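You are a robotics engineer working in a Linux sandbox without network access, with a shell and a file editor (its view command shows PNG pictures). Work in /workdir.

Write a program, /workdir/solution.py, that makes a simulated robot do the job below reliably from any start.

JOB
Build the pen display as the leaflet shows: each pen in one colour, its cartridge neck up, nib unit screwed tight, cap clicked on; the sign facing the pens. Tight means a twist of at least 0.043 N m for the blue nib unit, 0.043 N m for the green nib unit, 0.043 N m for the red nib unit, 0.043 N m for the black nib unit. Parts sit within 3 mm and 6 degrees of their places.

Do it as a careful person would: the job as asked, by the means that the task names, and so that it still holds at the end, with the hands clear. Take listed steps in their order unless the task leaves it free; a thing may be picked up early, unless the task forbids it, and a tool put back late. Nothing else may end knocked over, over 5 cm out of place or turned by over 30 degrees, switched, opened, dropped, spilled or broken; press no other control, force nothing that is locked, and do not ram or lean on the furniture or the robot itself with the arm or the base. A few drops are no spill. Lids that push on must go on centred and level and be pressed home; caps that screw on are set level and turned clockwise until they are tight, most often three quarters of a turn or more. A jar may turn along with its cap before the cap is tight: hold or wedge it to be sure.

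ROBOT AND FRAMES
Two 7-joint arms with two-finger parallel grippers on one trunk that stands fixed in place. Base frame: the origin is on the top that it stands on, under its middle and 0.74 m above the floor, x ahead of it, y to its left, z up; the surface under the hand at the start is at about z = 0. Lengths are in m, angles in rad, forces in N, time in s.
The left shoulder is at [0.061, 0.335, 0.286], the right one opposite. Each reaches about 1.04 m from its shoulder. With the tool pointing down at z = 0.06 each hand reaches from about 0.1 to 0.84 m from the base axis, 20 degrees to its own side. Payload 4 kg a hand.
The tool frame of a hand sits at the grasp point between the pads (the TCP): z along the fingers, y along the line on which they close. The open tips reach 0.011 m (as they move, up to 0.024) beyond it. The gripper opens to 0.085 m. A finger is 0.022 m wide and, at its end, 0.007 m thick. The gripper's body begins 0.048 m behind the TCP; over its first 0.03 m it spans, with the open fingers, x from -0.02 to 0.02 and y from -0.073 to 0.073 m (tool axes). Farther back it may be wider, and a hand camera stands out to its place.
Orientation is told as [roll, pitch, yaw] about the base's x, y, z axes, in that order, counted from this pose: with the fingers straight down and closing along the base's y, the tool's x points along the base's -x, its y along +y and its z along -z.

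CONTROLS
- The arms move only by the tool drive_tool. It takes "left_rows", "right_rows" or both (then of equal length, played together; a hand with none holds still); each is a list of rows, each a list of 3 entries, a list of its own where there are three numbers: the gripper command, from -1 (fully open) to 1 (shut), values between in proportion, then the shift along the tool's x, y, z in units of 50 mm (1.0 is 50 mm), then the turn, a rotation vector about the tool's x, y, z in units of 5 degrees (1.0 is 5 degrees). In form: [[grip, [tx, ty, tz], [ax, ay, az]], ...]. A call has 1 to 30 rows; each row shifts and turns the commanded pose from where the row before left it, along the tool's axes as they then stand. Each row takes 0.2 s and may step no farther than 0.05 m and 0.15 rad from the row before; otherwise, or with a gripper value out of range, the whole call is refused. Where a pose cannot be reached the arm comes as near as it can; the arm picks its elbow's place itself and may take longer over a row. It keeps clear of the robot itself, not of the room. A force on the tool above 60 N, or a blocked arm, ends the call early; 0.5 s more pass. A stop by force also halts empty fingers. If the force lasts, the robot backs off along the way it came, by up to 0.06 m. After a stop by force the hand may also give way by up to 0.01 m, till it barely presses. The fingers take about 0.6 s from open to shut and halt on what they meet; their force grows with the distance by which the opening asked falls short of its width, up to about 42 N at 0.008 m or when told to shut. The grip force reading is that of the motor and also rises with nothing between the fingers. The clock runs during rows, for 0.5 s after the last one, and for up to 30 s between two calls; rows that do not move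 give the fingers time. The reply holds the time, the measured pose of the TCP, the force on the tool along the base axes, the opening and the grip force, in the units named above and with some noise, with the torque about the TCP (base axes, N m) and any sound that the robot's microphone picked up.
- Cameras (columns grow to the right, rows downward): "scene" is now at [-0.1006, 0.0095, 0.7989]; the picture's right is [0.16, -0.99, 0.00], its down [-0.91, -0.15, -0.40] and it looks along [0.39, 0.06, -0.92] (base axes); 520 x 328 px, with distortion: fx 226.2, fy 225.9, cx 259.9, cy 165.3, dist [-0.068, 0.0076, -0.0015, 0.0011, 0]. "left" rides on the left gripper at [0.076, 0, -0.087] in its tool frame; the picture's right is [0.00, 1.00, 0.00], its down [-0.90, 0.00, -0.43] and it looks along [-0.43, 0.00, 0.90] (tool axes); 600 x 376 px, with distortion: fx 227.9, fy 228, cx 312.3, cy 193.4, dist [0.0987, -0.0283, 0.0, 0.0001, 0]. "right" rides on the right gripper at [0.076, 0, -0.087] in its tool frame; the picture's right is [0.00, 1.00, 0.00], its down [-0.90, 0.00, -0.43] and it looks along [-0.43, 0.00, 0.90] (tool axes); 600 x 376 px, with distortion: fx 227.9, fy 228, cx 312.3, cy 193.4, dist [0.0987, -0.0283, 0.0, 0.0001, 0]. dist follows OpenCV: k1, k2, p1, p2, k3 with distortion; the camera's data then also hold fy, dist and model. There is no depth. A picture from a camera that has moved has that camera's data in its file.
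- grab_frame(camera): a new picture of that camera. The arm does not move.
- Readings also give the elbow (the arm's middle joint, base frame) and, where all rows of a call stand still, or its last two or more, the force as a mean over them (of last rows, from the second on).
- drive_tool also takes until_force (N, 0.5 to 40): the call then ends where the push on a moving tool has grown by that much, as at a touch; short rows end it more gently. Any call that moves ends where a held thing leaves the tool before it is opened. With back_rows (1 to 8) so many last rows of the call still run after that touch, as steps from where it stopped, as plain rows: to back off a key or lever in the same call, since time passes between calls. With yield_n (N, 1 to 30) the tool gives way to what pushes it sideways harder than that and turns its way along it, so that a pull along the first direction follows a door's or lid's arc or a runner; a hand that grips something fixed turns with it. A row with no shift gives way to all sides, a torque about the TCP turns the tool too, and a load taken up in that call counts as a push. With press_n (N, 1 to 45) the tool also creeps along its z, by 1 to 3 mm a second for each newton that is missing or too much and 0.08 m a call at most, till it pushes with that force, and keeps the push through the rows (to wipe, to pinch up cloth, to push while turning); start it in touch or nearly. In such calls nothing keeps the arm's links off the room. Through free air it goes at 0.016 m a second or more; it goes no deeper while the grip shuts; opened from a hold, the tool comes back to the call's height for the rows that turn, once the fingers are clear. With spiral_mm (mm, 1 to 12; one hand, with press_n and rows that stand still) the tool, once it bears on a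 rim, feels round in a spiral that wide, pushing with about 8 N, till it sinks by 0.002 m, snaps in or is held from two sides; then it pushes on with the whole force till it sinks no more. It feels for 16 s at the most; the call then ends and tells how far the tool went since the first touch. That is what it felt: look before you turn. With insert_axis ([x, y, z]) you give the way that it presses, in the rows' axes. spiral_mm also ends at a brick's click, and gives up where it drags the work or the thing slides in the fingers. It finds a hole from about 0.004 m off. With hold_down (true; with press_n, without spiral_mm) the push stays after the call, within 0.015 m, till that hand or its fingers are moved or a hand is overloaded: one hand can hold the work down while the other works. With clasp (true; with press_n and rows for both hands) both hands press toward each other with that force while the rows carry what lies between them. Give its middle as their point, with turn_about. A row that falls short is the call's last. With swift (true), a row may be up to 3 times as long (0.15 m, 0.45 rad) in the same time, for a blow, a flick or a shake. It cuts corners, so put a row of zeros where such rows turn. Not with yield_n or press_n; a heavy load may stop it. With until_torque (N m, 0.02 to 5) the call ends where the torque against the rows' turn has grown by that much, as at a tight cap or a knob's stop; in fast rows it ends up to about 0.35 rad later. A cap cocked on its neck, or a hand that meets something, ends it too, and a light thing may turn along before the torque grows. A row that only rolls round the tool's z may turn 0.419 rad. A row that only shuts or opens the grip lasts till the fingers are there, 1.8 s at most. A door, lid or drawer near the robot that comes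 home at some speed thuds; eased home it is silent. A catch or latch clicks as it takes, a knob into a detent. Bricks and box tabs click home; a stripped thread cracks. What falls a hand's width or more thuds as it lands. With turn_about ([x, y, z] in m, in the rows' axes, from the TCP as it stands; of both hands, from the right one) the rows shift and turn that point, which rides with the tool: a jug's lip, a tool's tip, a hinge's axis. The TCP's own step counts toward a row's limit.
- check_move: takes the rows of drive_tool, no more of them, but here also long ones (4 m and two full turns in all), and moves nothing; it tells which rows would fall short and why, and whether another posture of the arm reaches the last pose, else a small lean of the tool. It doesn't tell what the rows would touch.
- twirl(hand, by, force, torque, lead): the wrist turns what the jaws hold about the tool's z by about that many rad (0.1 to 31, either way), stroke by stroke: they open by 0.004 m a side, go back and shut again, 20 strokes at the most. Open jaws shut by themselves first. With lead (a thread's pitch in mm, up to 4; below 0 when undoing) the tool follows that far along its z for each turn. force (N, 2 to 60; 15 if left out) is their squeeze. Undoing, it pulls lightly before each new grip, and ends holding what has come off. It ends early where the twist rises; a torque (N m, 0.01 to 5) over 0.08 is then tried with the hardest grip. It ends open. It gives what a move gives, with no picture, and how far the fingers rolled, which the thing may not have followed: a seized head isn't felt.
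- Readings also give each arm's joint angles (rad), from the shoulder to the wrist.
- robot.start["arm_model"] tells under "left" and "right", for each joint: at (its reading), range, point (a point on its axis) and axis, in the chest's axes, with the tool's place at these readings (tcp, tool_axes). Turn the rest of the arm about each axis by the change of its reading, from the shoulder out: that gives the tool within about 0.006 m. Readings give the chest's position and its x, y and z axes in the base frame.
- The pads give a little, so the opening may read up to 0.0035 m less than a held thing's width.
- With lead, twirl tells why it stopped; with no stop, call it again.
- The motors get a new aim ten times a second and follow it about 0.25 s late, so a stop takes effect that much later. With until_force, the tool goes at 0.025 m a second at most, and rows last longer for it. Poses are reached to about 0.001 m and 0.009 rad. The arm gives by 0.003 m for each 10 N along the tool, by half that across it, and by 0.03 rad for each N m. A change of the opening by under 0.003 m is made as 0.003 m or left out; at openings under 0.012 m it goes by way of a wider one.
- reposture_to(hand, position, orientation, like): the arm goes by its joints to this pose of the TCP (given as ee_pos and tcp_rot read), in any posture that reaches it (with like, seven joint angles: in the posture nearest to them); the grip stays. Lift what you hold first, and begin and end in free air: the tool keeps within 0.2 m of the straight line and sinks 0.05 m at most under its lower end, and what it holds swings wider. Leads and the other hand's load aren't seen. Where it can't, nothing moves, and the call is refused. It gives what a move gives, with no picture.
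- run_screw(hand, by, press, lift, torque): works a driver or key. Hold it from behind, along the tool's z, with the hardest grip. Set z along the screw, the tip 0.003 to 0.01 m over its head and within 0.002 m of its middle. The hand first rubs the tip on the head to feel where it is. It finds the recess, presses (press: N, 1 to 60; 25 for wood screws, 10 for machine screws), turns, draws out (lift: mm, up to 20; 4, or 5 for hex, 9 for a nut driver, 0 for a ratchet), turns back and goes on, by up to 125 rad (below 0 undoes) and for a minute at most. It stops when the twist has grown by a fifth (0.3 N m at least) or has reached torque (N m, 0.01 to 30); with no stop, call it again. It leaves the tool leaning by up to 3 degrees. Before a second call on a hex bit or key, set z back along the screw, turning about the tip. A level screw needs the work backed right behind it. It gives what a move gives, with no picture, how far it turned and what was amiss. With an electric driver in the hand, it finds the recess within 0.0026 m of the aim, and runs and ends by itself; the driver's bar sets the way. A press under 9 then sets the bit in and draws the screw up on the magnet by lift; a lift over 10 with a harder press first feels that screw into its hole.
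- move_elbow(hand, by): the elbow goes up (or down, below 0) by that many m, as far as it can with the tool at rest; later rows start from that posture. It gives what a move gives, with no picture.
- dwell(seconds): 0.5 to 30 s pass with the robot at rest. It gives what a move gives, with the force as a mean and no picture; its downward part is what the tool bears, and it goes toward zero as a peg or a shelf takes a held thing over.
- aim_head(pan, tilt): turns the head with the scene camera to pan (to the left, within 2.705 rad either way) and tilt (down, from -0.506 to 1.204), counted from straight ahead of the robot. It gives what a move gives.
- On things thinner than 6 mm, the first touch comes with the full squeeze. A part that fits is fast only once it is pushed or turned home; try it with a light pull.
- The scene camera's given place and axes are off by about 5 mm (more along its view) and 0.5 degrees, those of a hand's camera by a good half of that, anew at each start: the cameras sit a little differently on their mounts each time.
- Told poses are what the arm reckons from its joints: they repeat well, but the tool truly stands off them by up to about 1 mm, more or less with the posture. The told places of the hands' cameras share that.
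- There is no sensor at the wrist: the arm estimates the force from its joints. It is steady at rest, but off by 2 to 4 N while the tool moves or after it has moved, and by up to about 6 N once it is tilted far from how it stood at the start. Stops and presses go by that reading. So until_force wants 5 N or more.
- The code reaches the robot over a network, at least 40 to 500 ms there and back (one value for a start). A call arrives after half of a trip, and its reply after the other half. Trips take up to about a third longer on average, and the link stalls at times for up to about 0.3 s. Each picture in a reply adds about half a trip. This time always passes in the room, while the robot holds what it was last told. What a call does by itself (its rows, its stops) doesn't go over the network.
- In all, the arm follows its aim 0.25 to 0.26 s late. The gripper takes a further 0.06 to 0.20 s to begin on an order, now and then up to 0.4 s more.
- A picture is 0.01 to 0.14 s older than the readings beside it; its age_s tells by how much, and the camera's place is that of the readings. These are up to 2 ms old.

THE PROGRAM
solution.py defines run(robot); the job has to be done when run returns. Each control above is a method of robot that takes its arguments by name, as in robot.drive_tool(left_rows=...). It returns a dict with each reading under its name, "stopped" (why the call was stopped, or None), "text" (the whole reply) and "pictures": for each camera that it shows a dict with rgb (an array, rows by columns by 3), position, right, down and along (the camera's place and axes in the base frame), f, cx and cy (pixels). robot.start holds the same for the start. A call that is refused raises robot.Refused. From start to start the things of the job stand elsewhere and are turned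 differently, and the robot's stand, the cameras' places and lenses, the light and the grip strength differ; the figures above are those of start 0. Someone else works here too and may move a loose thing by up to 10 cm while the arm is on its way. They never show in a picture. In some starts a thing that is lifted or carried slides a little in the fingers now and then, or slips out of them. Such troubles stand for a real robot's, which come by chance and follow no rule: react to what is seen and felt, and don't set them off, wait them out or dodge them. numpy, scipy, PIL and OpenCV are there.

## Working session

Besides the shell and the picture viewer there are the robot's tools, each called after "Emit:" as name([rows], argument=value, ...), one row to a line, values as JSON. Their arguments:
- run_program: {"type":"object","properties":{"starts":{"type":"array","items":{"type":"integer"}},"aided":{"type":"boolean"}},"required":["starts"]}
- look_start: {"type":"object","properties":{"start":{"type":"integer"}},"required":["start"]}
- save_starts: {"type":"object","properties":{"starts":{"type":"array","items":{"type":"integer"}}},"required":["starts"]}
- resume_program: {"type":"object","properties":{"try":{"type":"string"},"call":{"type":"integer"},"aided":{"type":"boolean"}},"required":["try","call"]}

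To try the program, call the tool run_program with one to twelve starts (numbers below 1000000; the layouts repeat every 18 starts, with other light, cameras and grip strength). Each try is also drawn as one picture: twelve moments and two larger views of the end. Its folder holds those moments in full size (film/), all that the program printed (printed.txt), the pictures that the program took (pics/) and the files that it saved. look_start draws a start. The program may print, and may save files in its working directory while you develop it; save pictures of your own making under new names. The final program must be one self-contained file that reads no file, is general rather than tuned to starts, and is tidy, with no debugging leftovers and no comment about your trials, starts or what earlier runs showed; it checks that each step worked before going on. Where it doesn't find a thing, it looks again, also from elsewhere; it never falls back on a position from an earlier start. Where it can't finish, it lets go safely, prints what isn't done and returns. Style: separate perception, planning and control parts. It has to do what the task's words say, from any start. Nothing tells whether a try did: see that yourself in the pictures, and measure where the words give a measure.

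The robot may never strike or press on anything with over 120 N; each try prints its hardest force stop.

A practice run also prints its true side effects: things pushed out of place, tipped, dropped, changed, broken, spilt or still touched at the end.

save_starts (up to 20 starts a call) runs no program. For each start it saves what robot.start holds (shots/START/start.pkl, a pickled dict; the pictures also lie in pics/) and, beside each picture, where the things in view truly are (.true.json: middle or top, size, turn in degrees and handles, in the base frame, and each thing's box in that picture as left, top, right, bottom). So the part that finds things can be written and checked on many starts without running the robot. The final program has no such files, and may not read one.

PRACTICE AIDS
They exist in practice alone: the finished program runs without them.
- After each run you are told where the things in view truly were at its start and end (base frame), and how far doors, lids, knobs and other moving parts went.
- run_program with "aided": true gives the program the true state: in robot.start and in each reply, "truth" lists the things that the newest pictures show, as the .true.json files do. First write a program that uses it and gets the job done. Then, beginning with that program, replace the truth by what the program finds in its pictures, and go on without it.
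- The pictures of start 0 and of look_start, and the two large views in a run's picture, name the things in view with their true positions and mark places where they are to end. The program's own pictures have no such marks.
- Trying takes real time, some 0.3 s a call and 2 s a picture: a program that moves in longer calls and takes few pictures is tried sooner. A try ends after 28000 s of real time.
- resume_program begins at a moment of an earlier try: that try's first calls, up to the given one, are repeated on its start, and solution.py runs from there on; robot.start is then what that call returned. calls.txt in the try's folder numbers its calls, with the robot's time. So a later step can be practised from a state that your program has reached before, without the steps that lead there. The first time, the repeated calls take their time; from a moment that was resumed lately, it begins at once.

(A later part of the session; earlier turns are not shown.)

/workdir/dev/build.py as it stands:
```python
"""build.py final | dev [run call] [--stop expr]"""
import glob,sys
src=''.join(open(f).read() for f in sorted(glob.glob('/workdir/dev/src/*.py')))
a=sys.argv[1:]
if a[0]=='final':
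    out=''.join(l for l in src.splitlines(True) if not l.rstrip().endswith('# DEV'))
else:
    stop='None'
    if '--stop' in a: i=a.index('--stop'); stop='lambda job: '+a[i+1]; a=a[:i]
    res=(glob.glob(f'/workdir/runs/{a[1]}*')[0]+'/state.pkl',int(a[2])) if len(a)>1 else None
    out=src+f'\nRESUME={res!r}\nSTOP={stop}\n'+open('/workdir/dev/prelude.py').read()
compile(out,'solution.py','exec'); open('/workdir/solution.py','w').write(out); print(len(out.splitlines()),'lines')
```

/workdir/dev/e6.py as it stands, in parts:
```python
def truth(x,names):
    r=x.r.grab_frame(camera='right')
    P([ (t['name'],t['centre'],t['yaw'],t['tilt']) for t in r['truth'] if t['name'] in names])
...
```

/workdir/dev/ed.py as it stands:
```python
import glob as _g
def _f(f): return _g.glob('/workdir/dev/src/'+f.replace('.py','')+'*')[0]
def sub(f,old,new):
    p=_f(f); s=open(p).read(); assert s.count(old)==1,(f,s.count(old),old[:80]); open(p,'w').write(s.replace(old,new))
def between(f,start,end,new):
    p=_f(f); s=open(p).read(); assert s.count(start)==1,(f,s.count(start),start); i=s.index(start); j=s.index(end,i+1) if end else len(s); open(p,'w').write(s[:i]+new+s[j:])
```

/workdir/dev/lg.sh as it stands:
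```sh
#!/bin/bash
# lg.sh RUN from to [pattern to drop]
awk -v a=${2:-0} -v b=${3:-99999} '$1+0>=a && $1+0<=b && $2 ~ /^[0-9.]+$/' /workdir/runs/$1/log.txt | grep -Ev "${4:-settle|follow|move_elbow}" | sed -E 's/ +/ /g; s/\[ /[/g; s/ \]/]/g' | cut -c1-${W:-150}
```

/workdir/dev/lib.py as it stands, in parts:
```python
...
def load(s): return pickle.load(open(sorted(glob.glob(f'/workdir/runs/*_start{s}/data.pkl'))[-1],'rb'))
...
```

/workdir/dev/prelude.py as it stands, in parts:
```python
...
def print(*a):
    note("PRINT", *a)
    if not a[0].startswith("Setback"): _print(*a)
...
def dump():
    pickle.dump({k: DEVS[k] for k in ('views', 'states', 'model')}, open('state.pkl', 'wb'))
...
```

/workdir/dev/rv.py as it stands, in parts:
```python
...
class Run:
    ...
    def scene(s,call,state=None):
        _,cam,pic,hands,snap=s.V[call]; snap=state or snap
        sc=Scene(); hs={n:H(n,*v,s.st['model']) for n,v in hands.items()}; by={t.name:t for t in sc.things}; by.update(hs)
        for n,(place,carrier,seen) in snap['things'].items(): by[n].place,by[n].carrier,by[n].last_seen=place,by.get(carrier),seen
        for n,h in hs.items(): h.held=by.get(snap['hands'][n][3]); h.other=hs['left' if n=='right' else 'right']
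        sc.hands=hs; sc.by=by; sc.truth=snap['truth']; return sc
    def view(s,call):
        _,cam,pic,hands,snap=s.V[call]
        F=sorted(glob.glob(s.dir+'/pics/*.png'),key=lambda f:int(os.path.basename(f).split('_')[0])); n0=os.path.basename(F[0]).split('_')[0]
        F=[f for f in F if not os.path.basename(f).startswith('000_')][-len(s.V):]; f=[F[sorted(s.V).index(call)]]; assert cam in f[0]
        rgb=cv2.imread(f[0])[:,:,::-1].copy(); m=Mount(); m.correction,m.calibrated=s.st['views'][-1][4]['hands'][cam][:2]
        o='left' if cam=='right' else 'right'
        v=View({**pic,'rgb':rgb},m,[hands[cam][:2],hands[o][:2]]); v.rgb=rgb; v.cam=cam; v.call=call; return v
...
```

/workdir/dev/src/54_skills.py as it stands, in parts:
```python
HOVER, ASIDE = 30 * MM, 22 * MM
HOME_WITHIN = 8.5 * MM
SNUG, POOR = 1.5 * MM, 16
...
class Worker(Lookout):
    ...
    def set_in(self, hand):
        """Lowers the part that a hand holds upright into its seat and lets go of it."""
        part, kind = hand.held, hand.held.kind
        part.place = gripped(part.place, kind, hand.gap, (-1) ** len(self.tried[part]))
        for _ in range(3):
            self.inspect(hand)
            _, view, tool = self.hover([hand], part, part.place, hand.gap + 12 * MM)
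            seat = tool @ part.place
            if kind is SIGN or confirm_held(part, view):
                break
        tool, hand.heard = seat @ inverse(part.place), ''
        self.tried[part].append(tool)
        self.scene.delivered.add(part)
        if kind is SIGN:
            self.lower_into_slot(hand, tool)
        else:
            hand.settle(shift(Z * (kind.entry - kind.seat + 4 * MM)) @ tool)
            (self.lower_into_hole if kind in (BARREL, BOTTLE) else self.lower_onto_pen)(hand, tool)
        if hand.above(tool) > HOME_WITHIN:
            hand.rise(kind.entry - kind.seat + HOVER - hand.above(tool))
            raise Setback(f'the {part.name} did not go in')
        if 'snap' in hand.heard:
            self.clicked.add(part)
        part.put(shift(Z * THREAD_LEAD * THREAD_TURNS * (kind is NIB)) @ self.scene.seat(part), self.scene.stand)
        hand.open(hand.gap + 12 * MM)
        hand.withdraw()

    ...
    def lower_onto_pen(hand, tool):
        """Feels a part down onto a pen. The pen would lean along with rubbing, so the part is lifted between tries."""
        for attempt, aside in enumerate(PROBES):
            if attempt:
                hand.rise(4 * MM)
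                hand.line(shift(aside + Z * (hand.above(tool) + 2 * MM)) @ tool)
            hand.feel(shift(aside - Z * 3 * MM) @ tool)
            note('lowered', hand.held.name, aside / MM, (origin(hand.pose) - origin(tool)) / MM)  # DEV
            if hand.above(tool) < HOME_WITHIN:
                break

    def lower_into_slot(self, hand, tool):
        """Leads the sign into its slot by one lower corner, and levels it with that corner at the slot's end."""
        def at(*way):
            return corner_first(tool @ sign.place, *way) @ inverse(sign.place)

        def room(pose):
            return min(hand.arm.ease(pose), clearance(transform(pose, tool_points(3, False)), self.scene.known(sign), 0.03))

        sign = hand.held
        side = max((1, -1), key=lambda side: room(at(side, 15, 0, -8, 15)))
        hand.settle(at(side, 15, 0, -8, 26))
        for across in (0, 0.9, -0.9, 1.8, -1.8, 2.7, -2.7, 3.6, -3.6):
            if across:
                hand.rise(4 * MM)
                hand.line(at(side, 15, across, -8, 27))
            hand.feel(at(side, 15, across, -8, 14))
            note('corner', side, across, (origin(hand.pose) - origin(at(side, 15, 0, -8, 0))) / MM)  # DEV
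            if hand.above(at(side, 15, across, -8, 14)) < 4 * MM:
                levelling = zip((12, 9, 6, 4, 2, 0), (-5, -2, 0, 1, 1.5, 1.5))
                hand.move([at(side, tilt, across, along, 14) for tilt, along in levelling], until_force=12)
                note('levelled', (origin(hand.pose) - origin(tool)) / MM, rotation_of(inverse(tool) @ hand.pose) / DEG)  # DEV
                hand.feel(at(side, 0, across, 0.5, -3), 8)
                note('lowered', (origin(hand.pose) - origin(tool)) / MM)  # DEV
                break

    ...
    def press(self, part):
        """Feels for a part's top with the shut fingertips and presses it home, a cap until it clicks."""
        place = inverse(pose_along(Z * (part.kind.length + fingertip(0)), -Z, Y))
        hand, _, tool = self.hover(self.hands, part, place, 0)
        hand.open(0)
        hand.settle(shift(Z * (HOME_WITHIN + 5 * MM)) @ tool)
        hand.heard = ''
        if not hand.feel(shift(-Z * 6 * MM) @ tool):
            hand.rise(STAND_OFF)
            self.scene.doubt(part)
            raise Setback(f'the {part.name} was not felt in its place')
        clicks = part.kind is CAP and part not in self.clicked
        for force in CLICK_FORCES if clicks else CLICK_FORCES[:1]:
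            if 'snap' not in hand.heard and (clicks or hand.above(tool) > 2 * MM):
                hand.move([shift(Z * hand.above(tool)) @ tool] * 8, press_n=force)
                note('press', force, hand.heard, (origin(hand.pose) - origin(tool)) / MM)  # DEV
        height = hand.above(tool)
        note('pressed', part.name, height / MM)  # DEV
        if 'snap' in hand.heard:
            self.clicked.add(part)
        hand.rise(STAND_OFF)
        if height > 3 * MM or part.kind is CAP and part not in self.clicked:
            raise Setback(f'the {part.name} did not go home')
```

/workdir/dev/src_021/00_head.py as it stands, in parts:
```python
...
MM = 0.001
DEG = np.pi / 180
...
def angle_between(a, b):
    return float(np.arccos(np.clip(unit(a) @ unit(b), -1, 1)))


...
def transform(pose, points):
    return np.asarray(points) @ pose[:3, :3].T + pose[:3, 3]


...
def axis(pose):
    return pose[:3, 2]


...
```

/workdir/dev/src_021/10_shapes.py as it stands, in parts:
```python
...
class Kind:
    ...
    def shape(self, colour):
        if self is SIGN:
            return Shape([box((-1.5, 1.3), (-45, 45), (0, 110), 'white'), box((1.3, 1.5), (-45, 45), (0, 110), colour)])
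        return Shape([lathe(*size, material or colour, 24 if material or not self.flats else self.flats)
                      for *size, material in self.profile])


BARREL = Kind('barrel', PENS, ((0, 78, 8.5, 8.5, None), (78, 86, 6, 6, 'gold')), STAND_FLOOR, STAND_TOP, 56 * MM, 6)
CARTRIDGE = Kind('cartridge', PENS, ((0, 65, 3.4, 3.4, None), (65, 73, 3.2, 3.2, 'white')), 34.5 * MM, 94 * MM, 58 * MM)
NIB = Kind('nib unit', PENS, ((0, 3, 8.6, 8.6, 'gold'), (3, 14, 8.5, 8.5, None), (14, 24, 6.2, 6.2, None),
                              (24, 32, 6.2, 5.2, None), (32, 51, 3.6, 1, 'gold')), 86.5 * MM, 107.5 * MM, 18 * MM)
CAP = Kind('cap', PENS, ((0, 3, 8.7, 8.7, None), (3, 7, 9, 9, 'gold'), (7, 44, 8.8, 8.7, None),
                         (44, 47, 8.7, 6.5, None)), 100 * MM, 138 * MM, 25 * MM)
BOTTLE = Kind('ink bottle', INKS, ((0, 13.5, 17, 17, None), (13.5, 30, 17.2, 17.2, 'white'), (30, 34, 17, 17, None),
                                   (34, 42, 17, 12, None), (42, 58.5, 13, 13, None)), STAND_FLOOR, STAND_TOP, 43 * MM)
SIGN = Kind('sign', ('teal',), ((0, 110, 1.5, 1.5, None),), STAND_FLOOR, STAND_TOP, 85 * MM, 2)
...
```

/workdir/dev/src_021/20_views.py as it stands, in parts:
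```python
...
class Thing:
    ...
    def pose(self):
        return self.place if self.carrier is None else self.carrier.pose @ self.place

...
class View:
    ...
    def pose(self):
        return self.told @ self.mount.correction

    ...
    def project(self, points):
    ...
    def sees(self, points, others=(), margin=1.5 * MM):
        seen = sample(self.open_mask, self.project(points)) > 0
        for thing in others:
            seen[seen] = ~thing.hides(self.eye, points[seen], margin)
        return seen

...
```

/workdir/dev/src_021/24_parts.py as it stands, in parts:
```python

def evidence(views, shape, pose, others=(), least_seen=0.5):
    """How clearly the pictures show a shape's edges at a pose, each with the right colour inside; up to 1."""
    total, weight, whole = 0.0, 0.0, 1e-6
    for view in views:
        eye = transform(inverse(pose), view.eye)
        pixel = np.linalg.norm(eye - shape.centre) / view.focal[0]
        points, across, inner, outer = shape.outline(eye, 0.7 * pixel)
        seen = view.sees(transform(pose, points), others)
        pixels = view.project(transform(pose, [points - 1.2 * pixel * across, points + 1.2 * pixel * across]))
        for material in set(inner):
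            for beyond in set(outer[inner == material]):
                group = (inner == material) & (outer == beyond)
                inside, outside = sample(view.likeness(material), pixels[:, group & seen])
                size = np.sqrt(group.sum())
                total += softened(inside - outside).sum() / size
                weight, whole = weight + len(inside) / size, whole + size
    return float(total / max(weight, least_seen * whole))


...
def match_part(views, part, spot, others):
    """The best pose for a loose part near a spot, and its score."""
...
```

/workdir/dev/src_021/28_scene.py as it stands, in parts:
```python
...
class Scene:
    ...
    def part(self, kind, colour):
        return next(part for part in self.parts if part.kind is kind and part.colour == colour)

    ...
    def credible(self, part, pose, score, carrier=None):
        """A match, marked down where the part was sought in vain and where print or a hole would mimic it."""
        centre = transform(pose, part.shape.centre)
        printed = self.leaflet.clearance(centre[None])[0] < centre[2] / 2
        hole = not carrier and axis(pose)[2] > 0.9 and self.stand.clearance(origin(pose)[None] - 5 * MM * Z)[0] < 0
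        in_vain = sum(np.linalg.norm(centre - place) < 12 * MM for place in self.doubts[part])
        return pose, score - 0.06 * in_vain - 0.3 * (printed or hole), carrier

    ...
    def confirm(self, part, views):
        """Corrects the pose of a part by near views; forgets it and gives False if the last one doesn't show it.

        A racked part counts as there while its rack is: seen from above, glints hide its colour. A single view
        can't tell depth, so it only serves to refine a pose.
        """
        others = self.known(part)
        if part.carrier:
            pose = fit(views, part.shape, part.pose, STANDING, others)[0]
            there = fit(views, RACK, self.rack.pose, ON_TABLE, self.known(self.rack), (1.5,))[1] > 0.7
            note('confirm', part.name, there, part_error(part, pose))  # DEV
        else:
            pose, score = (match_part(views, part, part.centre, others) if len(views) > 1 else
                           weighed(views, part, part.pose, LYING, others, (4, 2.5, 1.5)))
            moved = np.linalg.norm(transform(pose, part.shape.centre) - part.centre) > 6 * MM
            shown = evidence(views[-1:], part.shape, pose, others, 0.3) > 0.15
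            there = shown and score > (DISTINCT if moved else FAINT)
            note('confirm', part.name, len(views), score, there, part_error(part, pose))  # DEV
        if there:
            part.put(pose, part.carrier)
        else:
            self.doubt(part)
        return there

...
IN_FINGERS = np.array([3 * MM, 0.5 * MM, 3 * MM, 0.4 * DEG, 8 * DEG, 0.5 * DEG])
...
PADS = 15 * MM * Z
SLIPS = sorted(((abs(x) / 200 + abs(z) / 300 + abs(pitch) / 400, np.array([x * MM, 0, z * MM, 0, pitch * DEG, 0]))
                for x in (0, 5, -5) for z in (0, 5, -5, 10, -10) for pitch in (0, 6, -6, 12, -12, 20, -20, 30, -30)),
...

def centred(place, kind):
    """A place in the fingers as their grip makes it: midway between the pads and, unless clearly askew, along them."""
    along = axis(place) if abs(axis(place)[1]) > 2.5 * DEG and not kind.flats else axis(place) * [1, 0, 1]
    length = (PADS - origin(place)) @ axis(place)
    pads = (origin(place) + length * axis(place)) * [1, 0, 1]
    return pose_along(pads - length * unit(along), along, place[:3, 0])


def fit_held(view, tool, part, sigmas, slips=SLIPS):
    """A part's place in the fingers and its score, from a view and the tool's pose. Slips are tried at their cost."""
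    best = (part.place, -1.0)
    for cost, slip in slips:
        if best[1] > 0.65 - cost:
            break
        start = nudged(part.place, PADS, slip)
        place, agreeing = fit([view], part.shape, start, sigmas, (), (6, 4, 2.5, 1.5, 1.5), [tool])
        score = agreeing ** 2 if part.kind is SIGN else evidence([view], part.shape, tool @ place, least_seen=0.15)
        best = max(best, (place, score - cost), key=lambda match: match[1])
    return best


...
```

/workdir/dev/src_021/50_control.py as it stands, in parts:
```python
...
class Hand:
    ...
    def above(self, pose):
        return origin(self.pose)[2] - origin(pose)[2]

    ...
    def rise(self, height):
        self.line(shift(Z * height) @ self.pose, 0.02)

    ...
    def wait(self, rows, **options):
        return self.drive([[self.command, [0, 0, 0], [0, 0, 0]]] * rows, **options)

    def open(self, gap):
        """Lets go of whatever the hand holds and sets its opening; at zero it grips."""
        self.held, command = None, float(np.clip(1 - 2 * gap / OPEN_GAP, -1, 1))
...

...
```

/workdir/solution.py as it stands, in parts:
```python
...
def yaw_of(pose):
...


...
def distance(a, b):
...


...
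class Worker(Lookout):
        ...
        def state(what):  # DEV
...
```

View /workdir/pics/a.png

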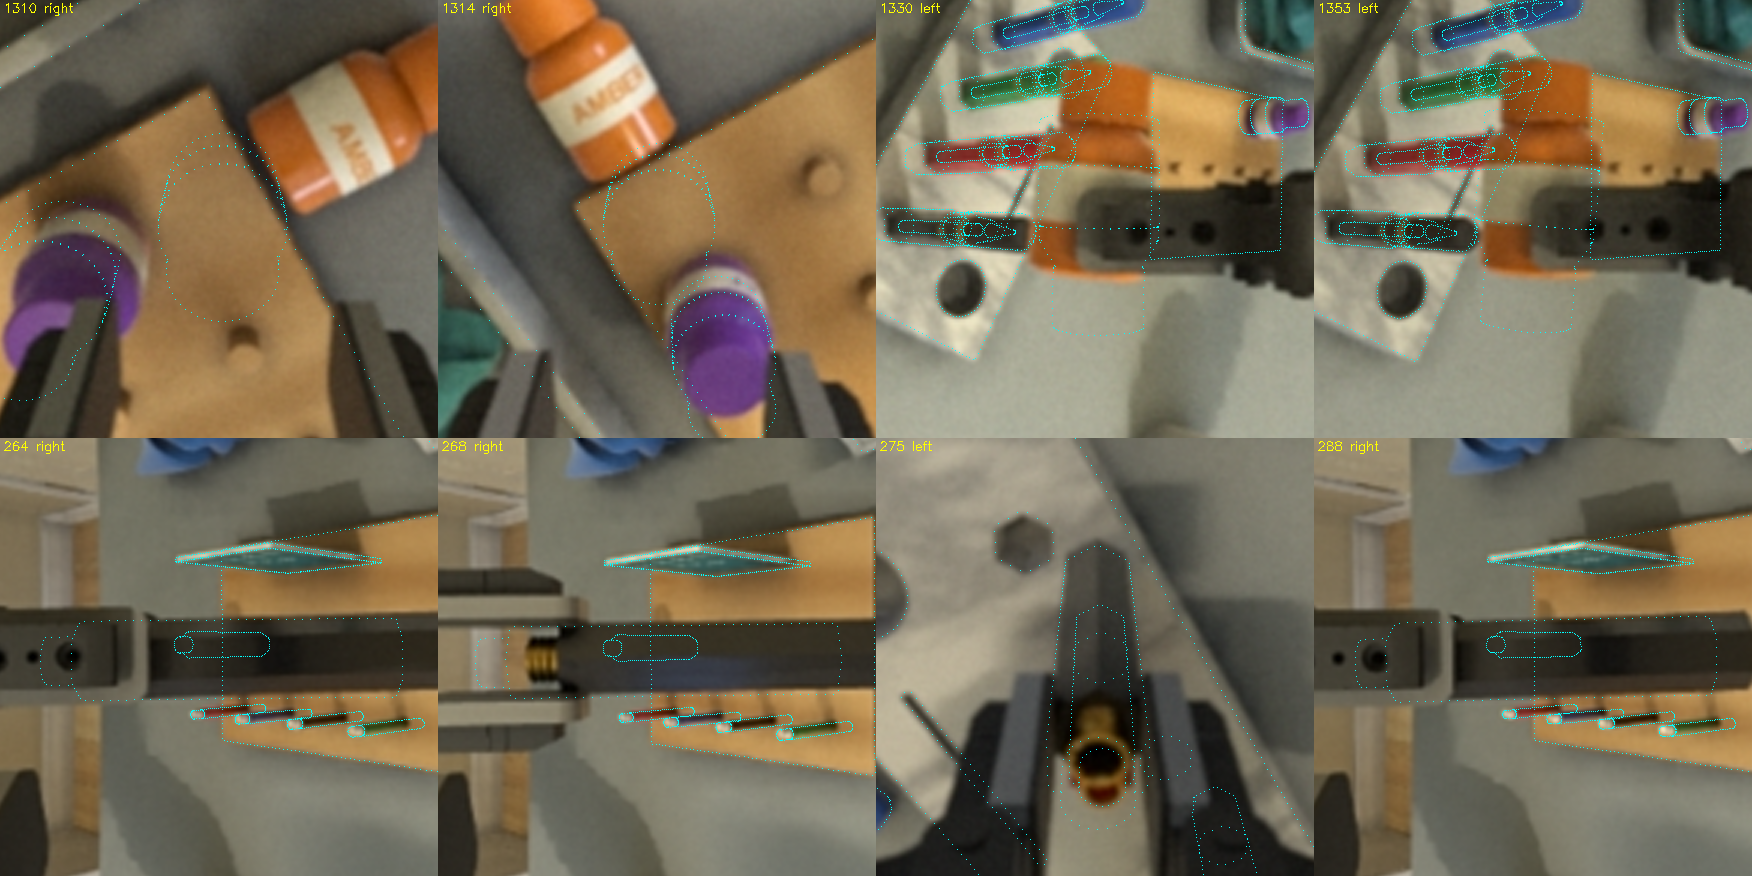

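```bash
cd /workdir; bash dev/sm.sh 021_start59;  grep -n "sign" runs/021_start59/log.txt | head -3; n=$(grep "== teal sign 1" runs/021_start59/log.txt | awk '{print $1}'); bash dev/lg.sh 021_start59 $n 9999 'settle|move_elbow|check'; echo; bash dev/lg.sh 021_start56 500 560 'settle|follow|move_elbow' | cut -c1-200; echo;  bash dev/sm.sh 021_start62; bash dev/lg.sh 021_start62 830 960 'settle|follow|move_elbow|check'
```

```text
|154 red.B Til sp |193 gre.B Til sp |230 bla.B Til sp . |chk . |358 gre.c Till . |433 red.c Till |chk . . . |729 gre.N T(bla.C) Tiilttt |chk . |930 gre.C T(pur.I) |950 blu.C . |1033 red.C T(ora.I) |1056 blu.C . |1145 blu.C TTiilp |chk . . |chk |1365 tea.S Tikkkkkkkkk <1423 did not go in.> ikl |chk <1461 display is built.>
19: 124  225.4 found teal sign 0.73 at [393.16 179.47  60.83] tilt 0 err [ 0.16 -0.53 -0.17] tt 0
642:1365 2770.1 == teal sign 1
644:1373 2785.1 confirm teal sign True at [393.12 179.06  61.06] tilt 0 err [ 0.12 -0.94  0.06] tt 0
1365 2770.1 follow stand 0.96 [0.04 -0.28 -0.35]
1365 2770.1 seated purple ink bottle 0.74 [0.55 -0.18 -1.26] 0.98
1365 2770.1 seated orange ink bottle 0.82 [2.22 1.16 0.02] 2.20
1365 2770.1 == teal sign 1
1373 2785.1 follow rack 1.00 [0.23 -0.12 0.41]
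1373 2785.1 confirm teal sign True at [393.12 179.06 61.06] tilt 0 err [0.12 -0.94 0.06] tt 0
1374 2785.1 take teal sign left 0.00 4.00 0.00 17.00
1380 2796.5 shut 2.90 3.00 [0.62 -0.67 0.]
1381 2798.4 == teal sign 2
1387 2807.9 inspect teal sign 1.00 d[0.39 0.16 0.29] r[-0.11 -0.13 0.09] at [331.82 38.41 298.74] tilt 45 err [-0.18 -0.59 -0.26] tt 45
1393 2819.8 follow stand 0.99 [0.73 -0.77 -0.29]
1393 2819.8 hover left [0.7 -1.25 0.2]
1398 2827.2 corner 1 0 [-0.07 -0.43 21.57]
1401 2831.3 corner 1 0.90 [0.13 -0.53 21.97]
1404 2835.6 corner 1 -0.90 [0.13 1.17 22.17]
1407 2839.7 corner 1 1.80 [0.13 -1.63 22.07]
1410 2843.9 corner 1 -1.80 [-0.07 1.97 22.07]
1413 2847.8 corner 1 2.70 [0.83 -2.83 21.87]
1416 2852.0 corner 1 -2.70 [-1.37 2.17 21.87]
1419 2856.2 corner 1 3.60 [0.83 -3.03 21.97]
1422 2860.5 corner 1 -3.60 [-0.67 2.87 21.87]
1423 2861.9 PRINT Setback: the teal sign did not go in.
1423 2861.9 == teal sign 3
1429 2873.1 inspect teal sign 0.97 d[-0.33 -0.09 -0.33] r[-0.05 -0.27 0.08] at [330.5 38.54 299.48] tilt 45 err [-0.5 -0.46 -0.52] tt 45
1435 2885.7 follow stand 0.99 [0.22 0.26 -0.09]
1435 2885.7 hover left [0.14 0.24 0.2]
1440 2893.0 corner 1 0 [0.4 0. 14.32]
1441 2895.1 levelled [1.13 0.31 14.19] [0.29 -0.26 0.04]
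1442 2897.8 lowered [0.53 0.21 0.29]
1457 2919.5 follow stand 0.99 [-0.12 -0.48 0.05]
1457 2919.5 seated teal sign 0.39 [1.04 2.93 0.48] 0.82
1461 2932.0 PRINT The display is built.
1461 2932.0 real 3754.48 cpu 159.74

 501 781.3 shut 17.30 17.20 [-0.19 0.29 0.06]
 502 782.9 == black nib unit 2
 508 793.0 inspect black nib unit 0.57 d[-0.08 0.14 -1.24] r[0.03 -3. 0.23] at [353.26 -3.89 262.28] tilt 82
 520 811.1 shut 12.40 12.40 [0.36 0.13 -0.06]
 522 814.2 == black nib unit 3
 527 821.8 PRINT Setback: the black nib unit could not be looked at.
 527 821.8 == black nib unit 4
 529 825.5 PRINT Setback: the black nib unit could not be looked at.
 529 825.5 == black nib unit 5
 530 833.6 ! right reposture_to []
 533 839.5 ! left reposture_to []
 540 849.5 inspect black nib unit 0.76 d[-0.32 -0.31 0.01] r[0.01 0.77 0.01] at [328.01 18.03 276.73] tilt 45
 544 854.3 inspect2 0.60 d[-0. -1.68 -0.01] r[1.25 0. -0.] d[0.61 0. -0.11] r[0. -0.37 0.02]
 550 862.7 barrel 0.71 [-0.4 -0.4 -0.01]
 550 862.7 hover left [0.73 -1.32 -0.27]
 550 862.7 own view 0.76 [-0.9 0.95] d[-0.81 -0.61 0.12] r[1.19 -2.85 0.01]
 555 870.1 lowered black nib unit [0. 0. 0.] [0.89 -0.03 12.01]
 558 874.0 lowered black nib unit [1.2 0. 0.] [1.49 -1.03 6.71]
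 560 876.8 == black nib unit 6

. . |226 gre.B Til sp . |chk . . . . |chk . |556 blu.N TiTiiilllllttt |702 red.N TTiilttt |803 bla.N P821 <869 was not where it had been seen.>* Tiilttt |chk . . . . |chk |1350 pur.I Tiiil |1433 ora.I Tiil sp |chk |1519 tea.S Tikkl |chk <1576 display is built.>
 842 1506.0 found black nib unit 0.28 at [422.79 -274.28 14.88] tilt 114
 842 1506.0 == black nib unit 2
 851 1521.0 confirm black nib unit 2 0.25 False at [418.87 -286. 10.09] tilt 90
 869 1542.8 PRINT Setback: the black nib unit was not where it had been seen.
 869 1542.8 == black nib unit 3
 886 1566.4 found black nib unit 0.30 at [299.57 -437.18 6.82] tilt 98
 886 1566.4 == black nib unit 4
 895 1590.3 confirm black nib unit 2 0.23 False at [303.18 -435.21 10.38] tilt 110
 914 1614.7 found black nib unit 0.45 at [225.75 -215.07 6.96] tilt 102
 914 1614.7 PRINT Setback: the black nib unit was not where it had been seen.
 914 1614.7 == black nib unit 5
 923 1629.5 confirm black nib unit 2 0.59 True at [225.5 -215.08 5.86] tilt 100
 924 1629.5 take black nib unit right 6.81 2.00 3.72 28.20
 930 1638.9 shut 17.20 17.20 [0.29 -0.19 0.24]
 931 1640.7 == black nib unit 6
 937 1650.5 inspect black nib unit 0.73 d[0.96 0.25 -1.11] r[0.02 0.74 0.07] at [355.65 -5.94 264.84] tilt 79
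 949 1666.9 shut 11.60 12.40 [-0.17 0.12 -0.91]
 951 1669.6 == black nib unit 7
 960 1682.3 inspect black nib unit 0.75 d[-0.14 -0.2 1.42] r[-0.05 -2.21 0.02] at [330.72 17.49 276.49] tilt 45
```

```bash
cd /workdir; export OMP_NUM_THREADS=1 OPENBLAS_NUM_THREADS=1; cat dev/lib.py | head -30; python - <<'E'
exec(open('/workdir/dev/ed.py').read())
sub('24_parts','''def evidence(views, shape, pose, others=(), least_seen=0.5):
    """How clearly the pictures show a shape's edges at a pose, each with the right colour inside; up to 1."""''','''def evidence(views, shape, pose, others=(), least_seen=0.5, crosswise=0.0):
    """How clearly the pictures show a shape's edges at a pose, each with the right colour inside; up to 1.

    Edges count only if they run so far crosswise to its axis, from 0 for any to 1 for square.
    """''')
sub('24_parts','''        seen = view.sees(transform(pose, points), others)
        pixels = view.project(transform(pose, [points - 1.2''','''        seen = view.sees(transform(pose, points), others) & (np.abs(across[:, 2]) >= crosswise)
        pixels = view.project(transform(pose, [points - 1.2''')
E
cat > dev/ih.py <<'E'
"""offline test of fit_held on recorded inspections"""
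exec(open('/workdir/dev/rv.py').read().split("if __name__")[0])
from multiprocessing import Pool
KN = {BARREL: 'pen barrel', CARTRIDGE: 'ink cartridge', NIB: 'nib unit', CAP: 'pen cap', BOTTLE: 'ink bottle'}
def cases(name):
    r=Run(name)
    for l in open(r.dir+'/log.txt'):
        w=l.split()
        if len(w)>3 and w[2]=='inspect':
            c=int(w[0]); S=r.scene(c); hand=next(h for h in S.hands.values() if h.held); p=hand.held
            if p.kind is SIGN: continue
            t=S.truth.get(p.colour+' '+KN[p.kind]); v=r.view(c)
            t=np.array(t['centre']) if t and np.linalg.norm(np.array(t['centre'])-p.centre)<.04 else None
            yield c,v,hand,p,t
if __name__=='__main__':
    def job(name):
        out=[]
        for c,v,hand,p,t in cases(name):
            t0=time.time(); place,score=fit_held(v,hand.pose,p,IN_FINGERS); pose=hand.pose@place
            e=None if t is None else (transform(pose,p.shape.centre)-t)@pose[:3,:3]/MM
            out.append((name,c,p.name,score,evidence([v],p.shape,pose,least_seen=.15),evidence([v],p.shape,pose,least_seen=.02,crosswise=.6),e,angle_between(axis(place),axis(p.place))/DEG,time.time()-t0))
        return out
    with Pool(2) as P: R=sum(P.map(job,[os.path.basename(d) for d in sorted(glob.glob('/workdir/runs/021_*'))]),[])
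    pickle.dump(R,open(sys.argv[1],'wb'))
    for k in ('barrel','cartridge','nib','cap','bottle'):
        Q=[x for x in R if k in x[2]]; E=np.array([x[6] for x in Q if x[6] is not None])
        print(k,len(Q),'score',np.percentile([x[3] for x in Q],[0,5,50]).round(2),'ends',np.percentile([x[5] for x in Q],[0,5,50]).round(2),'axial',np.percentile(E[:,2],[0,5,50,95,100]).round(1),'t',np.mean([x[8] for x in Q]).round(2))
    for x in R:
        if x[6] is not None and np.linalg.norm(x[6])>4 or x[5]<.25 or x[3]<.4 or x[7]>25: print(x[0],x[1],x[2],np.round(x[3:6],2),x[6] is not None and x[6].round(1),round(x[7]))
E
time python dev/ih.py /tmp/ih0.pkl
```

```text
import glob,pickle,time,sys,os
import numpy as np, cv2
np.set_printoptions(suppress=True,precision=2,linewidth=170)
def note(*a): print(*[round(x,2) if isinstance(x,float) else x for x in a]) if VERB else None
VERB=False
def part_error(part,pose): return ''
for _f in sorted(glob.glob('/workdir/dev/src/*.py')):
    exec(compile(open(_f).read(),_f,'exec'))
STARTS=[0,1,19]+list(range(2,18))
def load(s): return pickle.load(open(sorted(glob.glob(f'/workdir/runs/*_start{s}/data.pkl'))[-1],'rb'))
def tpose(t):
    """true pose, origin at the middle"""
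    a=(t['yaw']-90)*DEG; ti=t['tilt']*DEG
    if t['tilt']==0: return shift(t['centre'])@turn(Z*t['yaw']*DEG)
    return pose_along(t['centre'],heading(a)*np.sin(ti)+Z*np.cos(ti),heading(a+np.pi/2))
def rdpose(rd,h):
    p=shift(rd[h+'_ee_pos']); p[:3,:3]=Rotation.from_euler('xyz',rd[h+'_tcp_rot']).as_matrix()@np.diag([-1.,1,-1]); return p
def rawproj(p,P):
    q=(P-p['position'])@np.c_[p['right'],p['down'],p['along']]; x=q[...,:2]/q[...,2:]; r2=(x*x).sum(-1,keepdims=True)
    return x*(1+p['dist'][0]*r2+p['dist'][1]*r2*r2)*p['f']+[p['cx'],p['cy']]
def sheet(ims,cols,name='a'):
    H=max(i.shape[0] for i in ims);W=max(i.shape[1] for i in ims)
    ims=[np.pad(i,((0,H-i.shape[0]),(0,W-i.shape[1]),(0,0))) for i in ims]
    while len(ims)%cols: ims.append(np.zeros_like(ims[0]))
    cv2.imwrite(f'/workdir/pics/{name}.png',np.vstack([np.hstack(ims[i:i+cols]) for i in range(0,len(ims),cols)])[:,:,::-1])
def label(im,t):
    im=np.ascontiguousarray(im); cv2.putText(im,str(t),(3,12),0,0.42,(255,255,0),1); return im
def views_of(d,mounts=None):
    mounts=mounts or {'left':Mount(),'right':Mount()}; out=[]
    for p in d['pics']:
barrel 56 score [0.69 0.69 0.78] ends [0.23 0.28 0.77] axial [-1.  -0.7  0.7  8.8 12.8] t 0.02
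cartridge 53 score [0.71 0.75 0.8 ] ends [0.5  0.65 0.77] axial [-3.6 -2.1  0.1  1.6  2.1] t 0.02
nib 109 score [0.49 0.57 0.68] ends [0.33 0.55 0.69] axial [-2.2 -1.2 -0.   1.2  2.1] t 0.13
cap 85 score [0.62 0.68 0.74] ends [0.6  0.67 0.75] axial [-1.8 -1.1  0.1  0.9  1.6] t 0.02
bottle 36 score [0.37 0.39 0.68] ends [0.47 0.48 0.74] axial [-0.7 -0.5  0.7 15.5 15.7] t 0.33
021_start43 1330 orange ink bottle [0.44 0.46 0.53] [-0.2 -1.5 15.7] 5
021_start43 1353 orange ink bottle [0.45 0.49 0.55] [ 0.  -2.7 14.9] 6
021_start43 1380 orange ink bottle [0.37 0.39 0.47] [-0.1 -3.4 15.1] 4
021_start43 1403 orange ink bottle [0.38 0.38 0.47] [ 0.6 -2.9 15.6] 1
021_start43 1426 orange ink bottle [0.4  0.4  0.48] [-0.2 -2.4 15.5] 1
021_start54 248 black barrel [0.69 0.69 0.25] [-0.  -0.1 12.8] 0
021_start54 264 black barrel [0.69 0.69 0.23] [-0.3 -0.4 11.8] 1
021_start54 288 black barrel [0.7  0.7  0.28] [-0.8  0.5 10.3] 1
021_start54 316 black barrel [0.69 0.69 0.29] [-0.  -0.3  8.2] 1
021_start54 332 black barrel [0.69 0.7  0.26] [ 0.6 -0.7  6.6] 4
real	0m21.221s
user	0m35.768s
sys	0m0.669s
```

```bash
cd /workdir; export OMP_NUM_THREADS=1 OPENBLAS_NUM_THREADS=1; python - <<'E'
exec(open('/workdir/dev/ed.py').read())
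between('28_scene','SLIPS = sorted(','def centred','''SLIPS = sorted([(abs(x) / 200 + abs(z) / 300 + abs(pitch) / 400, np.array([x * MM, 0, z * MM, 0, pitch * DEG, 0]))
                for x in (0, 5, -5) for z in (0, 5, -5, 10, -10, 16) for pitch in (0, 6, -6, 12, -12, 20, -20, 30, -30)]
               + [(0.12, np.array([x * MM, 0, 0, 0, np.pi, 0])) for x in range(-24, 25, 6)], key=lambda slip: slip[0])


''')
sub('28_scene','''        score = agreeing ** 2 if part.kind is SIGN else evidence([view], part.shape, tool @ place, least_seen=0.15)
''','''        score = agreeing ** 2 if part.kind is SIGN else np.mean([
            evidence([view], part.shape, tool @ place, (), *which) for which in ((0.15, 0), (0.02, 0.6))])
''')
sub('28_scene','''            moved = np.linalg.norm(transform(pose, part.shape.centre) - part.centre) > 6 * MM
''','''            centre = transform(pose, part.shape.centre)
            moved = np.linalg.norm(centre - part.centre) > 6 * MM
            if moved and len(views) > 1:
                pose, score = max((pose, score), match_part(views, part, centre, others), key=lambda match: match[1])
''')
E
time python dev/ih.py /tmp/ih1.pkl
cat > /tmp/a.py <<'E'
exec(open('/workdir/dev/rv.py').read().split("if __name__")[0])
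VERB=True
r=Run('021_start43'); S=r.scene(1314); p=S.by['orange ink bottle']; print(p.centre)
print(S.confirm(p,[r.view(1310),r.view(1314)]),p.centre,axis(p.pose),r.V[1314][4]['truth']['orange ink bottle'])
E
python /tmp/a.py
```

```text
barrel 56 score [0.67 0.72 0.78] ends [0.62 0.69 0.78] axial [-1.  -0.7  0.7  1.7  2. ] t 0.03
cartridge 53 score [0.65 0.73 0.78] ends [0.57 0.67 0.77] axial [-3.4 -1.6  0.1  1.6  2.1] t 0.02
nib 109 score [0.41 0.56 0.68] ends [0.33 0.55 0.68] axial [-2.2 -1.2 -0.   1.2  2.1] t 0.18
cap 85 score [0.61 0.68 0.75] ends [0.6  0.67 0.75] axial [-1.8 -1.1  0.1  0.9  1.6] t 0.03
bottle 36 score [0.45 0.45 0.72] ends [0.52 0.65 0.74] axial [-0.8 -0.5  0.6  5.3 15.8] t 0.4
021_start43 1330 orange ink bottle [0.56 0.59 0.76] [ 0.2 -4.  -0.8] 173
021_start43 1353 orange ink bottle [0.48 0.47 0.52] [-0.2 -1.8 15.8] 4
021_start43 1380 orange ink bottle [0.45 0.42 0.72] [ -0.5 -12.1  -0.4] 174
021_start43 1403 orange ink bottle [0.45 0.42 0.72] [  0.1 -11.6  -0.5] 180
021_start43 1426 orange ink bottle [0.46 0.4  0.55] [-0.1  1.6 15.5] 1
[ 0.38 -0.5   0.04]
confirm orange ink bottle 2 0.75 True 
True [ 0.38 -0.55  0.02] [-0.01 -1.   -0.05] {'name': 'orange ink bottle', 'centre': [0.383, -0.55, 0.017], 'size': [0.034, 0.034, 0.058], 'yaw': 180.0, 'tilt': 91, 'foot_top_z': [-0.006, 0.04]}
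real	0m24.698s
user	0m44.522s
sys	0m0.362s
```

```bash
cd /workdir; export OMP_NUM_THREADS=1 OPENBLAS_NUM_THREADS=1; python - <<'E'
exec(open('/workdir/dev/ed.py').read())
sub('54_skills','HOME_WITHIN = 8.5 * MM','WELL_IN, JUST_IN = 8.5 * MM, 10 * MM')
sub('54_skills','''        if hand.above(tool) > HOME_WITHIN:
            hand.rise(kind.entry''','''        if hand.above(tool) > JUST_IN:
            hand.rise(kind.entry''')
sub('54_skills','''        if hand.above(tool) > HOME_WITHIN:
            hand.wait(2''','''        if hand.above(tool) > JUST_IN:
            hand.wait(2''')
sub('54_skills','''            if hand.above(tool) < HOME_WITHIN:
                break''','''            if hand.above(tool) < (WELL_IN if attempt < 4 else JUST_IN):
                break''')
sub('54_skills','''(HOME_WITHIN + 5 * MM)''','''(JUST_IN + 4 * MM)''')
sub('54_skills','(0, 0.9, -0.9, 1.8, -1.8, 2.7, -2.7, 3.6, -3.6)','(0, 0.9, -0.9, 1.7, -1.7, 0.4, -0.4, 2.5, -2.5, 3.3, -3.3)')
E
grep -n "HOME_WITHIN" dev/src/*; python dev/build.py dev 021_start45 888 --stop "DEVS['calls']>1250 or job.scene.part(NIB,'green').carrier is not None"
```

```text
2626 lines
```

Emit:
resume_program(try="021_start45", call=888, aided=true)

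```text
start 45: the program ran to its end; ended at 1972 s after 99 calls; force stops 0; side effects: fp nib green is still touched; picture: runs/023_start45/film.png
truly, at the start (base frame, m): pen stand middle [0.25, 0.027, 0.015], turned 26.0 degrees; blue pen barrel middle [0.294, 0.249, 0.049], turned -94.0 degrees; green pen barrel middle [0.301, 0.348, 0.049], turned -94.0 degrees; red pen barrel middle [0.29, 0.199, 0.049], turned -94.0 degrees; red ink cartridge middle [0.249, 0.352, 0.043], turned -94.0 degrees; black pen barrel middle [0.297, 0.299, 0.049], turned -94.0 degrees; purple ink bottle middle [0.345, -0.232, 0.041], turned -28.0 degrees; orange ink bottle middle [0.359, -0.148, 0.041], turned -156.0 degrees; pen sign middle [0.353, 0.269, 0.061], turned -94.0 degrees; blue nib unit middle [0.174, -0.247, 0.006], turned 128.0 degrees; blue pen cap middle [0.268, -0.33, 0.021], turned -175.0 degrees; green nib unit middle [0.385, -0.289, 0.006], turned 12.0 degrees; green pen cap middle [0.154, -0.3, 0.009], turned -11.0 degrees; red nib unit middle [0.316, -0.281, 0.018], turned -120.0 degrees; red pen cap middle [0.245, -0.199, 0.021], turned 59.0 degrees; black nib unit middle [0.348, -0.323, 0.018], turned -14.0 degrees
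truly, at the end (base frame, m): pen stand middle [0.25, 0.027, 0.015], turned 26.0 degrees; blue pen barrel middle [0.199, -0.031, 0.051], turned -97.0 degrees; green pen barrel middle [0.242, -0.01, 0.051], turned -94.0 degrees; red pen barrel middle [0.285, 0.011, 0.051], turned -97.0 degrees; black pen barrel middle [0.328, 0.032, 0.051], turned -96.0 degrees; purple ink bottle middle [0.381, -0.06, 0.029], turned -178.0 degrees; orange ink bottle middle [0.315, -0.128, 0.041], turned -151.0 degrees; pen sign middle [0.353, 0.269, 0.061], turned -94.0 degrees; blue nib unit middle [0.199, -0.031, 0.112], turned 101.0 degrees; blue pen cap middle [0.245, -0.317, 0.021], turned -169.0 degrees; green nib unit middle [0.394, -0.223, 0.09], turned -7.0 degrees; green pen cap middle [0.154, -0.3, 0.009], turned -11.0 degrees; red nib unit middle [0.285, 0.011, 0.112], turned -45.0 degrees; red pen cap middle [0.207, -0.19, 0.021], turned 65.0 degrees; black nib unit middle [0.328, 0.032, 0.112], turned -17.0 degrees; black pen cap middle [0.167, -0.151, 0.021], turned 114.0 degrees
```

```bash
cd /workdir; ls runs | tail -3; bash dev/lg.sh 023_start45 0 9999 'settle|follow|move_elbow|check|=='
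```

```text
021_start68
022_start46
023_start45
 900 1770.0 confirm green nib unit 2 0.45 True at [392.35 -290.03 6.6] tilt 104 err [-1.65 -0.03 0.6] tt 100
 906 1807.7 drag green nib unit left True 28.03 [-4. -0.05 -0.] True [0.51 0.15 4.58]
 932 1846.8 found green nib unit 0.57 at [389.06 -289.75 5.78] tilt 101 err [0.06 0.25 -0.22] tt 99
 942 1893.2 confirm green nib unit 2 0.50 True at [388.4 -289.99 5.59] tilt 102 err [-0.6 0.01 -0.41] tt 99
 949 1919.3 drag green nib unit right False 10.89 [-0.68 31.99 -0.] False [-0.04 -0.72 -0.41]
 970 1948.5 found green nib unit 0.64 at [391.51 -256.92 5.85] tilt 98 err [0.51 -0.92 -0.15] tt 99
 979 1960.0 confirm green nib unit 2 0.49 True at [390.74 -257.3 6.33] tilt 98 err [-0.26 -1.3 0.33] tt 99
 980 1960.0 take green nib unit right 3.96 3.40 3.10 33.20
 986 1969.7 shut 16.70 17.20 [0.11 0.03 0.12]
 987 1971.5 real 1897.77 cpu 114.44
```

```bash
cd /workdir; export OMP_NUM_THREADS=1 OPENBLAS_NUM_THREADS=1; cat > /tmp/a.py <<'E'
exec(open('/workdir/dev/lib.py').read())
for d in sorted(glob.glob('/workdir/runs/021_*')):
    st=pickle.load(open(d+'/state.pkl','rb'))['states']; ks=sorted(st)
    B=[st[k]['things']['peg board'][0] for k in ks]
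    D=[(round(distance(B[0],b)/MM),round((yaw_of(b)-yaw_of(B[0]))/DEG)) for b in B]
    print(d[-7:],[x for i,x in enumerate(D) if i and abs(x[0]-D[i-1][0])>2],D[-1])
E
python /tmp/a.py; grep -h " board " runs/021_*/log.txt | grep -v -E "follow|furniture"; python dev/build.py final; awk 'length>120 {print FILENAME":"FNR": "length}' solution.py | wc -l; for f in dev/src/*.py; do awk -v f=$(basename $f) 'length>120 && !/# DEV$/ {print f":"FNR": "$0}' $f; done
python - <<'E'
import ast,re,collections
s=open('/workdir/solution.py').read(); t=ast.parse(s)
cnt=collections.Counter(re.findall(r'[A-Za-z_]\w*',re.sub(r'""".*?"""','',s,flags=re.S)))
names=set()
for n in ast.walk(t):
    if isinstance(n,(ast.FunctionDef,ast.ClassDef)): names.add(n.name)
    if isinstance(n,ast.Name) and isinstance(n.ctx,ast.Store): names.add(n.id)
    if isinstance(n,ast.Attribute) and isinstance(n.ctx,ast.Store): names.add(n.attr)
    if isinstance(n,ast.alias): names.add(n.asname or n.name)
print([n for n in names if cnt[n]<2])
for f in ast.walk(t):
    if isinstance(f,ast.FunctionDef):
        loads={n.id for n in ast.walk(f) if isinstance(n,ast.Name) and isinstance(n.ctx,ast.Load)}
        st={n.id for n in ast.walk(f) if isinstance(n,ast.Name) and isinstance(n.ctx,ast.Store)}|{a.arg for a in f.args.args}
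        u=st-loads-{'_','self'}
        if u: print(f.name,u)
E
```

```text
start43 [(9, 0)] (8, -1)
start45 [(29, 0), (13, 4), (36, 5)] (35, 5)
start46 [(29, 1)] (30, 1)
start53 [] (0, 0)
start54 [] (0, 0)
start55 [(28, -2)] (28, -2)
start56 [(27, 3), (23, 5)] (23, 5)
start57 [] (1, 0)
start59 [] (1, 0)
start60 [(30, 1)] (30, 1)
start62 [] (0, 0)
start68 [] (1, 0)
 648 1173.3 board right 11.20 [ 21.11 -21.32   0.  ] [ 20.3 -21.   -0.2]
 833 1613.8 board right 11.20 [-37.1   14.96   0.  ] [-36.9  14.5   0. ]
 867 1691.2 board right 11.20 [-22.84  19.45   0.  ] [-23.3  20.3   0. ]
 744 1427.3 board right 11.30 [ -0.82 -29.99   0.  ] [ -0.8 -29.5   0.2]
 756 1384.4 board right 11.20 [ 21.19 -21.24   0.  ] [ 21.7 -21.6   0.1]
 693 1247.3 board right 11.20 [21.17 21.26  0.  ] [21.7 21.5 -0.1]
1205 2229.1 board right 11.20 [21.19 21.23  0.  ] [21.7 21.7 -0.1]
2520 lines
13
24_parts.py:135:     for spread, reach, families in ((2, 3.5, 24), (1.6, 2.7, 16), (1.2, 2, 10), (0.8, 1.6, 6), (0.5, 1.3, 4), (0, 1.2, 4)):
40_kinematics.py:81:                    (self.high[5] - 0.12 - angle_between(wrist - elbow, axis(tool))) * 0.2, self.camera_room(tool, elbow))
40_kinematics.py:88:     count = int(max(1, np.ceil(distance(start, goal) / step), np.ceil(np.hypot(np.linalg.norm(tilt), roll) / turn_step)))
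44_grasps.py:52:     return (pose_along(Z * height, -Z, heading(yaw + np.pi / 2)) @ turn(Y * pitch) @ shift(-Z * fingertip(width)), width)
44_grasps.py:239:             further = [cost_after(move, more) for more in slides(move, second, lengths[1 - quarter])] if cost > 8 else []
44_grasps.py:259:     contact = transform(part.pose, Z * (low + high) / 2 * MM) + radius * MM * unit(np.cross(forward, np.cross(Z, ahead)))
44_grasps.py:288:                    shift(place + (soonest - 2.5 * MM) * ahead) @ face.tool, move + (latest - soonest + 3.5 * MM) * ahead, move)
44_grasps.py:417:     return [tool for tool in tools if awkwardness(hand, tool) < 2 and clearance(transform(tool, body), things, 0.01) > 0.005]
50_control.py:59:         return [[self.command, (origin(step) / 0.05).tolist(), (rotation_of(step) / (5 * DEG)).tolist()] for step in steps]
52_eyes.py:48:             options = outlooks(hand, target, self.scene.known(hand.held), height, [target + side for side in sides[-3:]])
52_eyes.py:56:         return min(self.hands, key=lambda hand: bool(hand.held) - hand.side * place[1] + 0.2 * distance(hand.pose, shift(
52_eyes.py:66:             views += [hand.view() for y in AHEAD[hand.name] if self.reach(hand, looking([0.4, y, 0.42], [0.48, y, 0], X))]
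54_skills.py:293:             return min(hand.arm.ease(pose), clearance(transform(pose, tool_points(3, False)), self.scene.known(sign), 0.03))
['run', 'field']
find {'score'}
```

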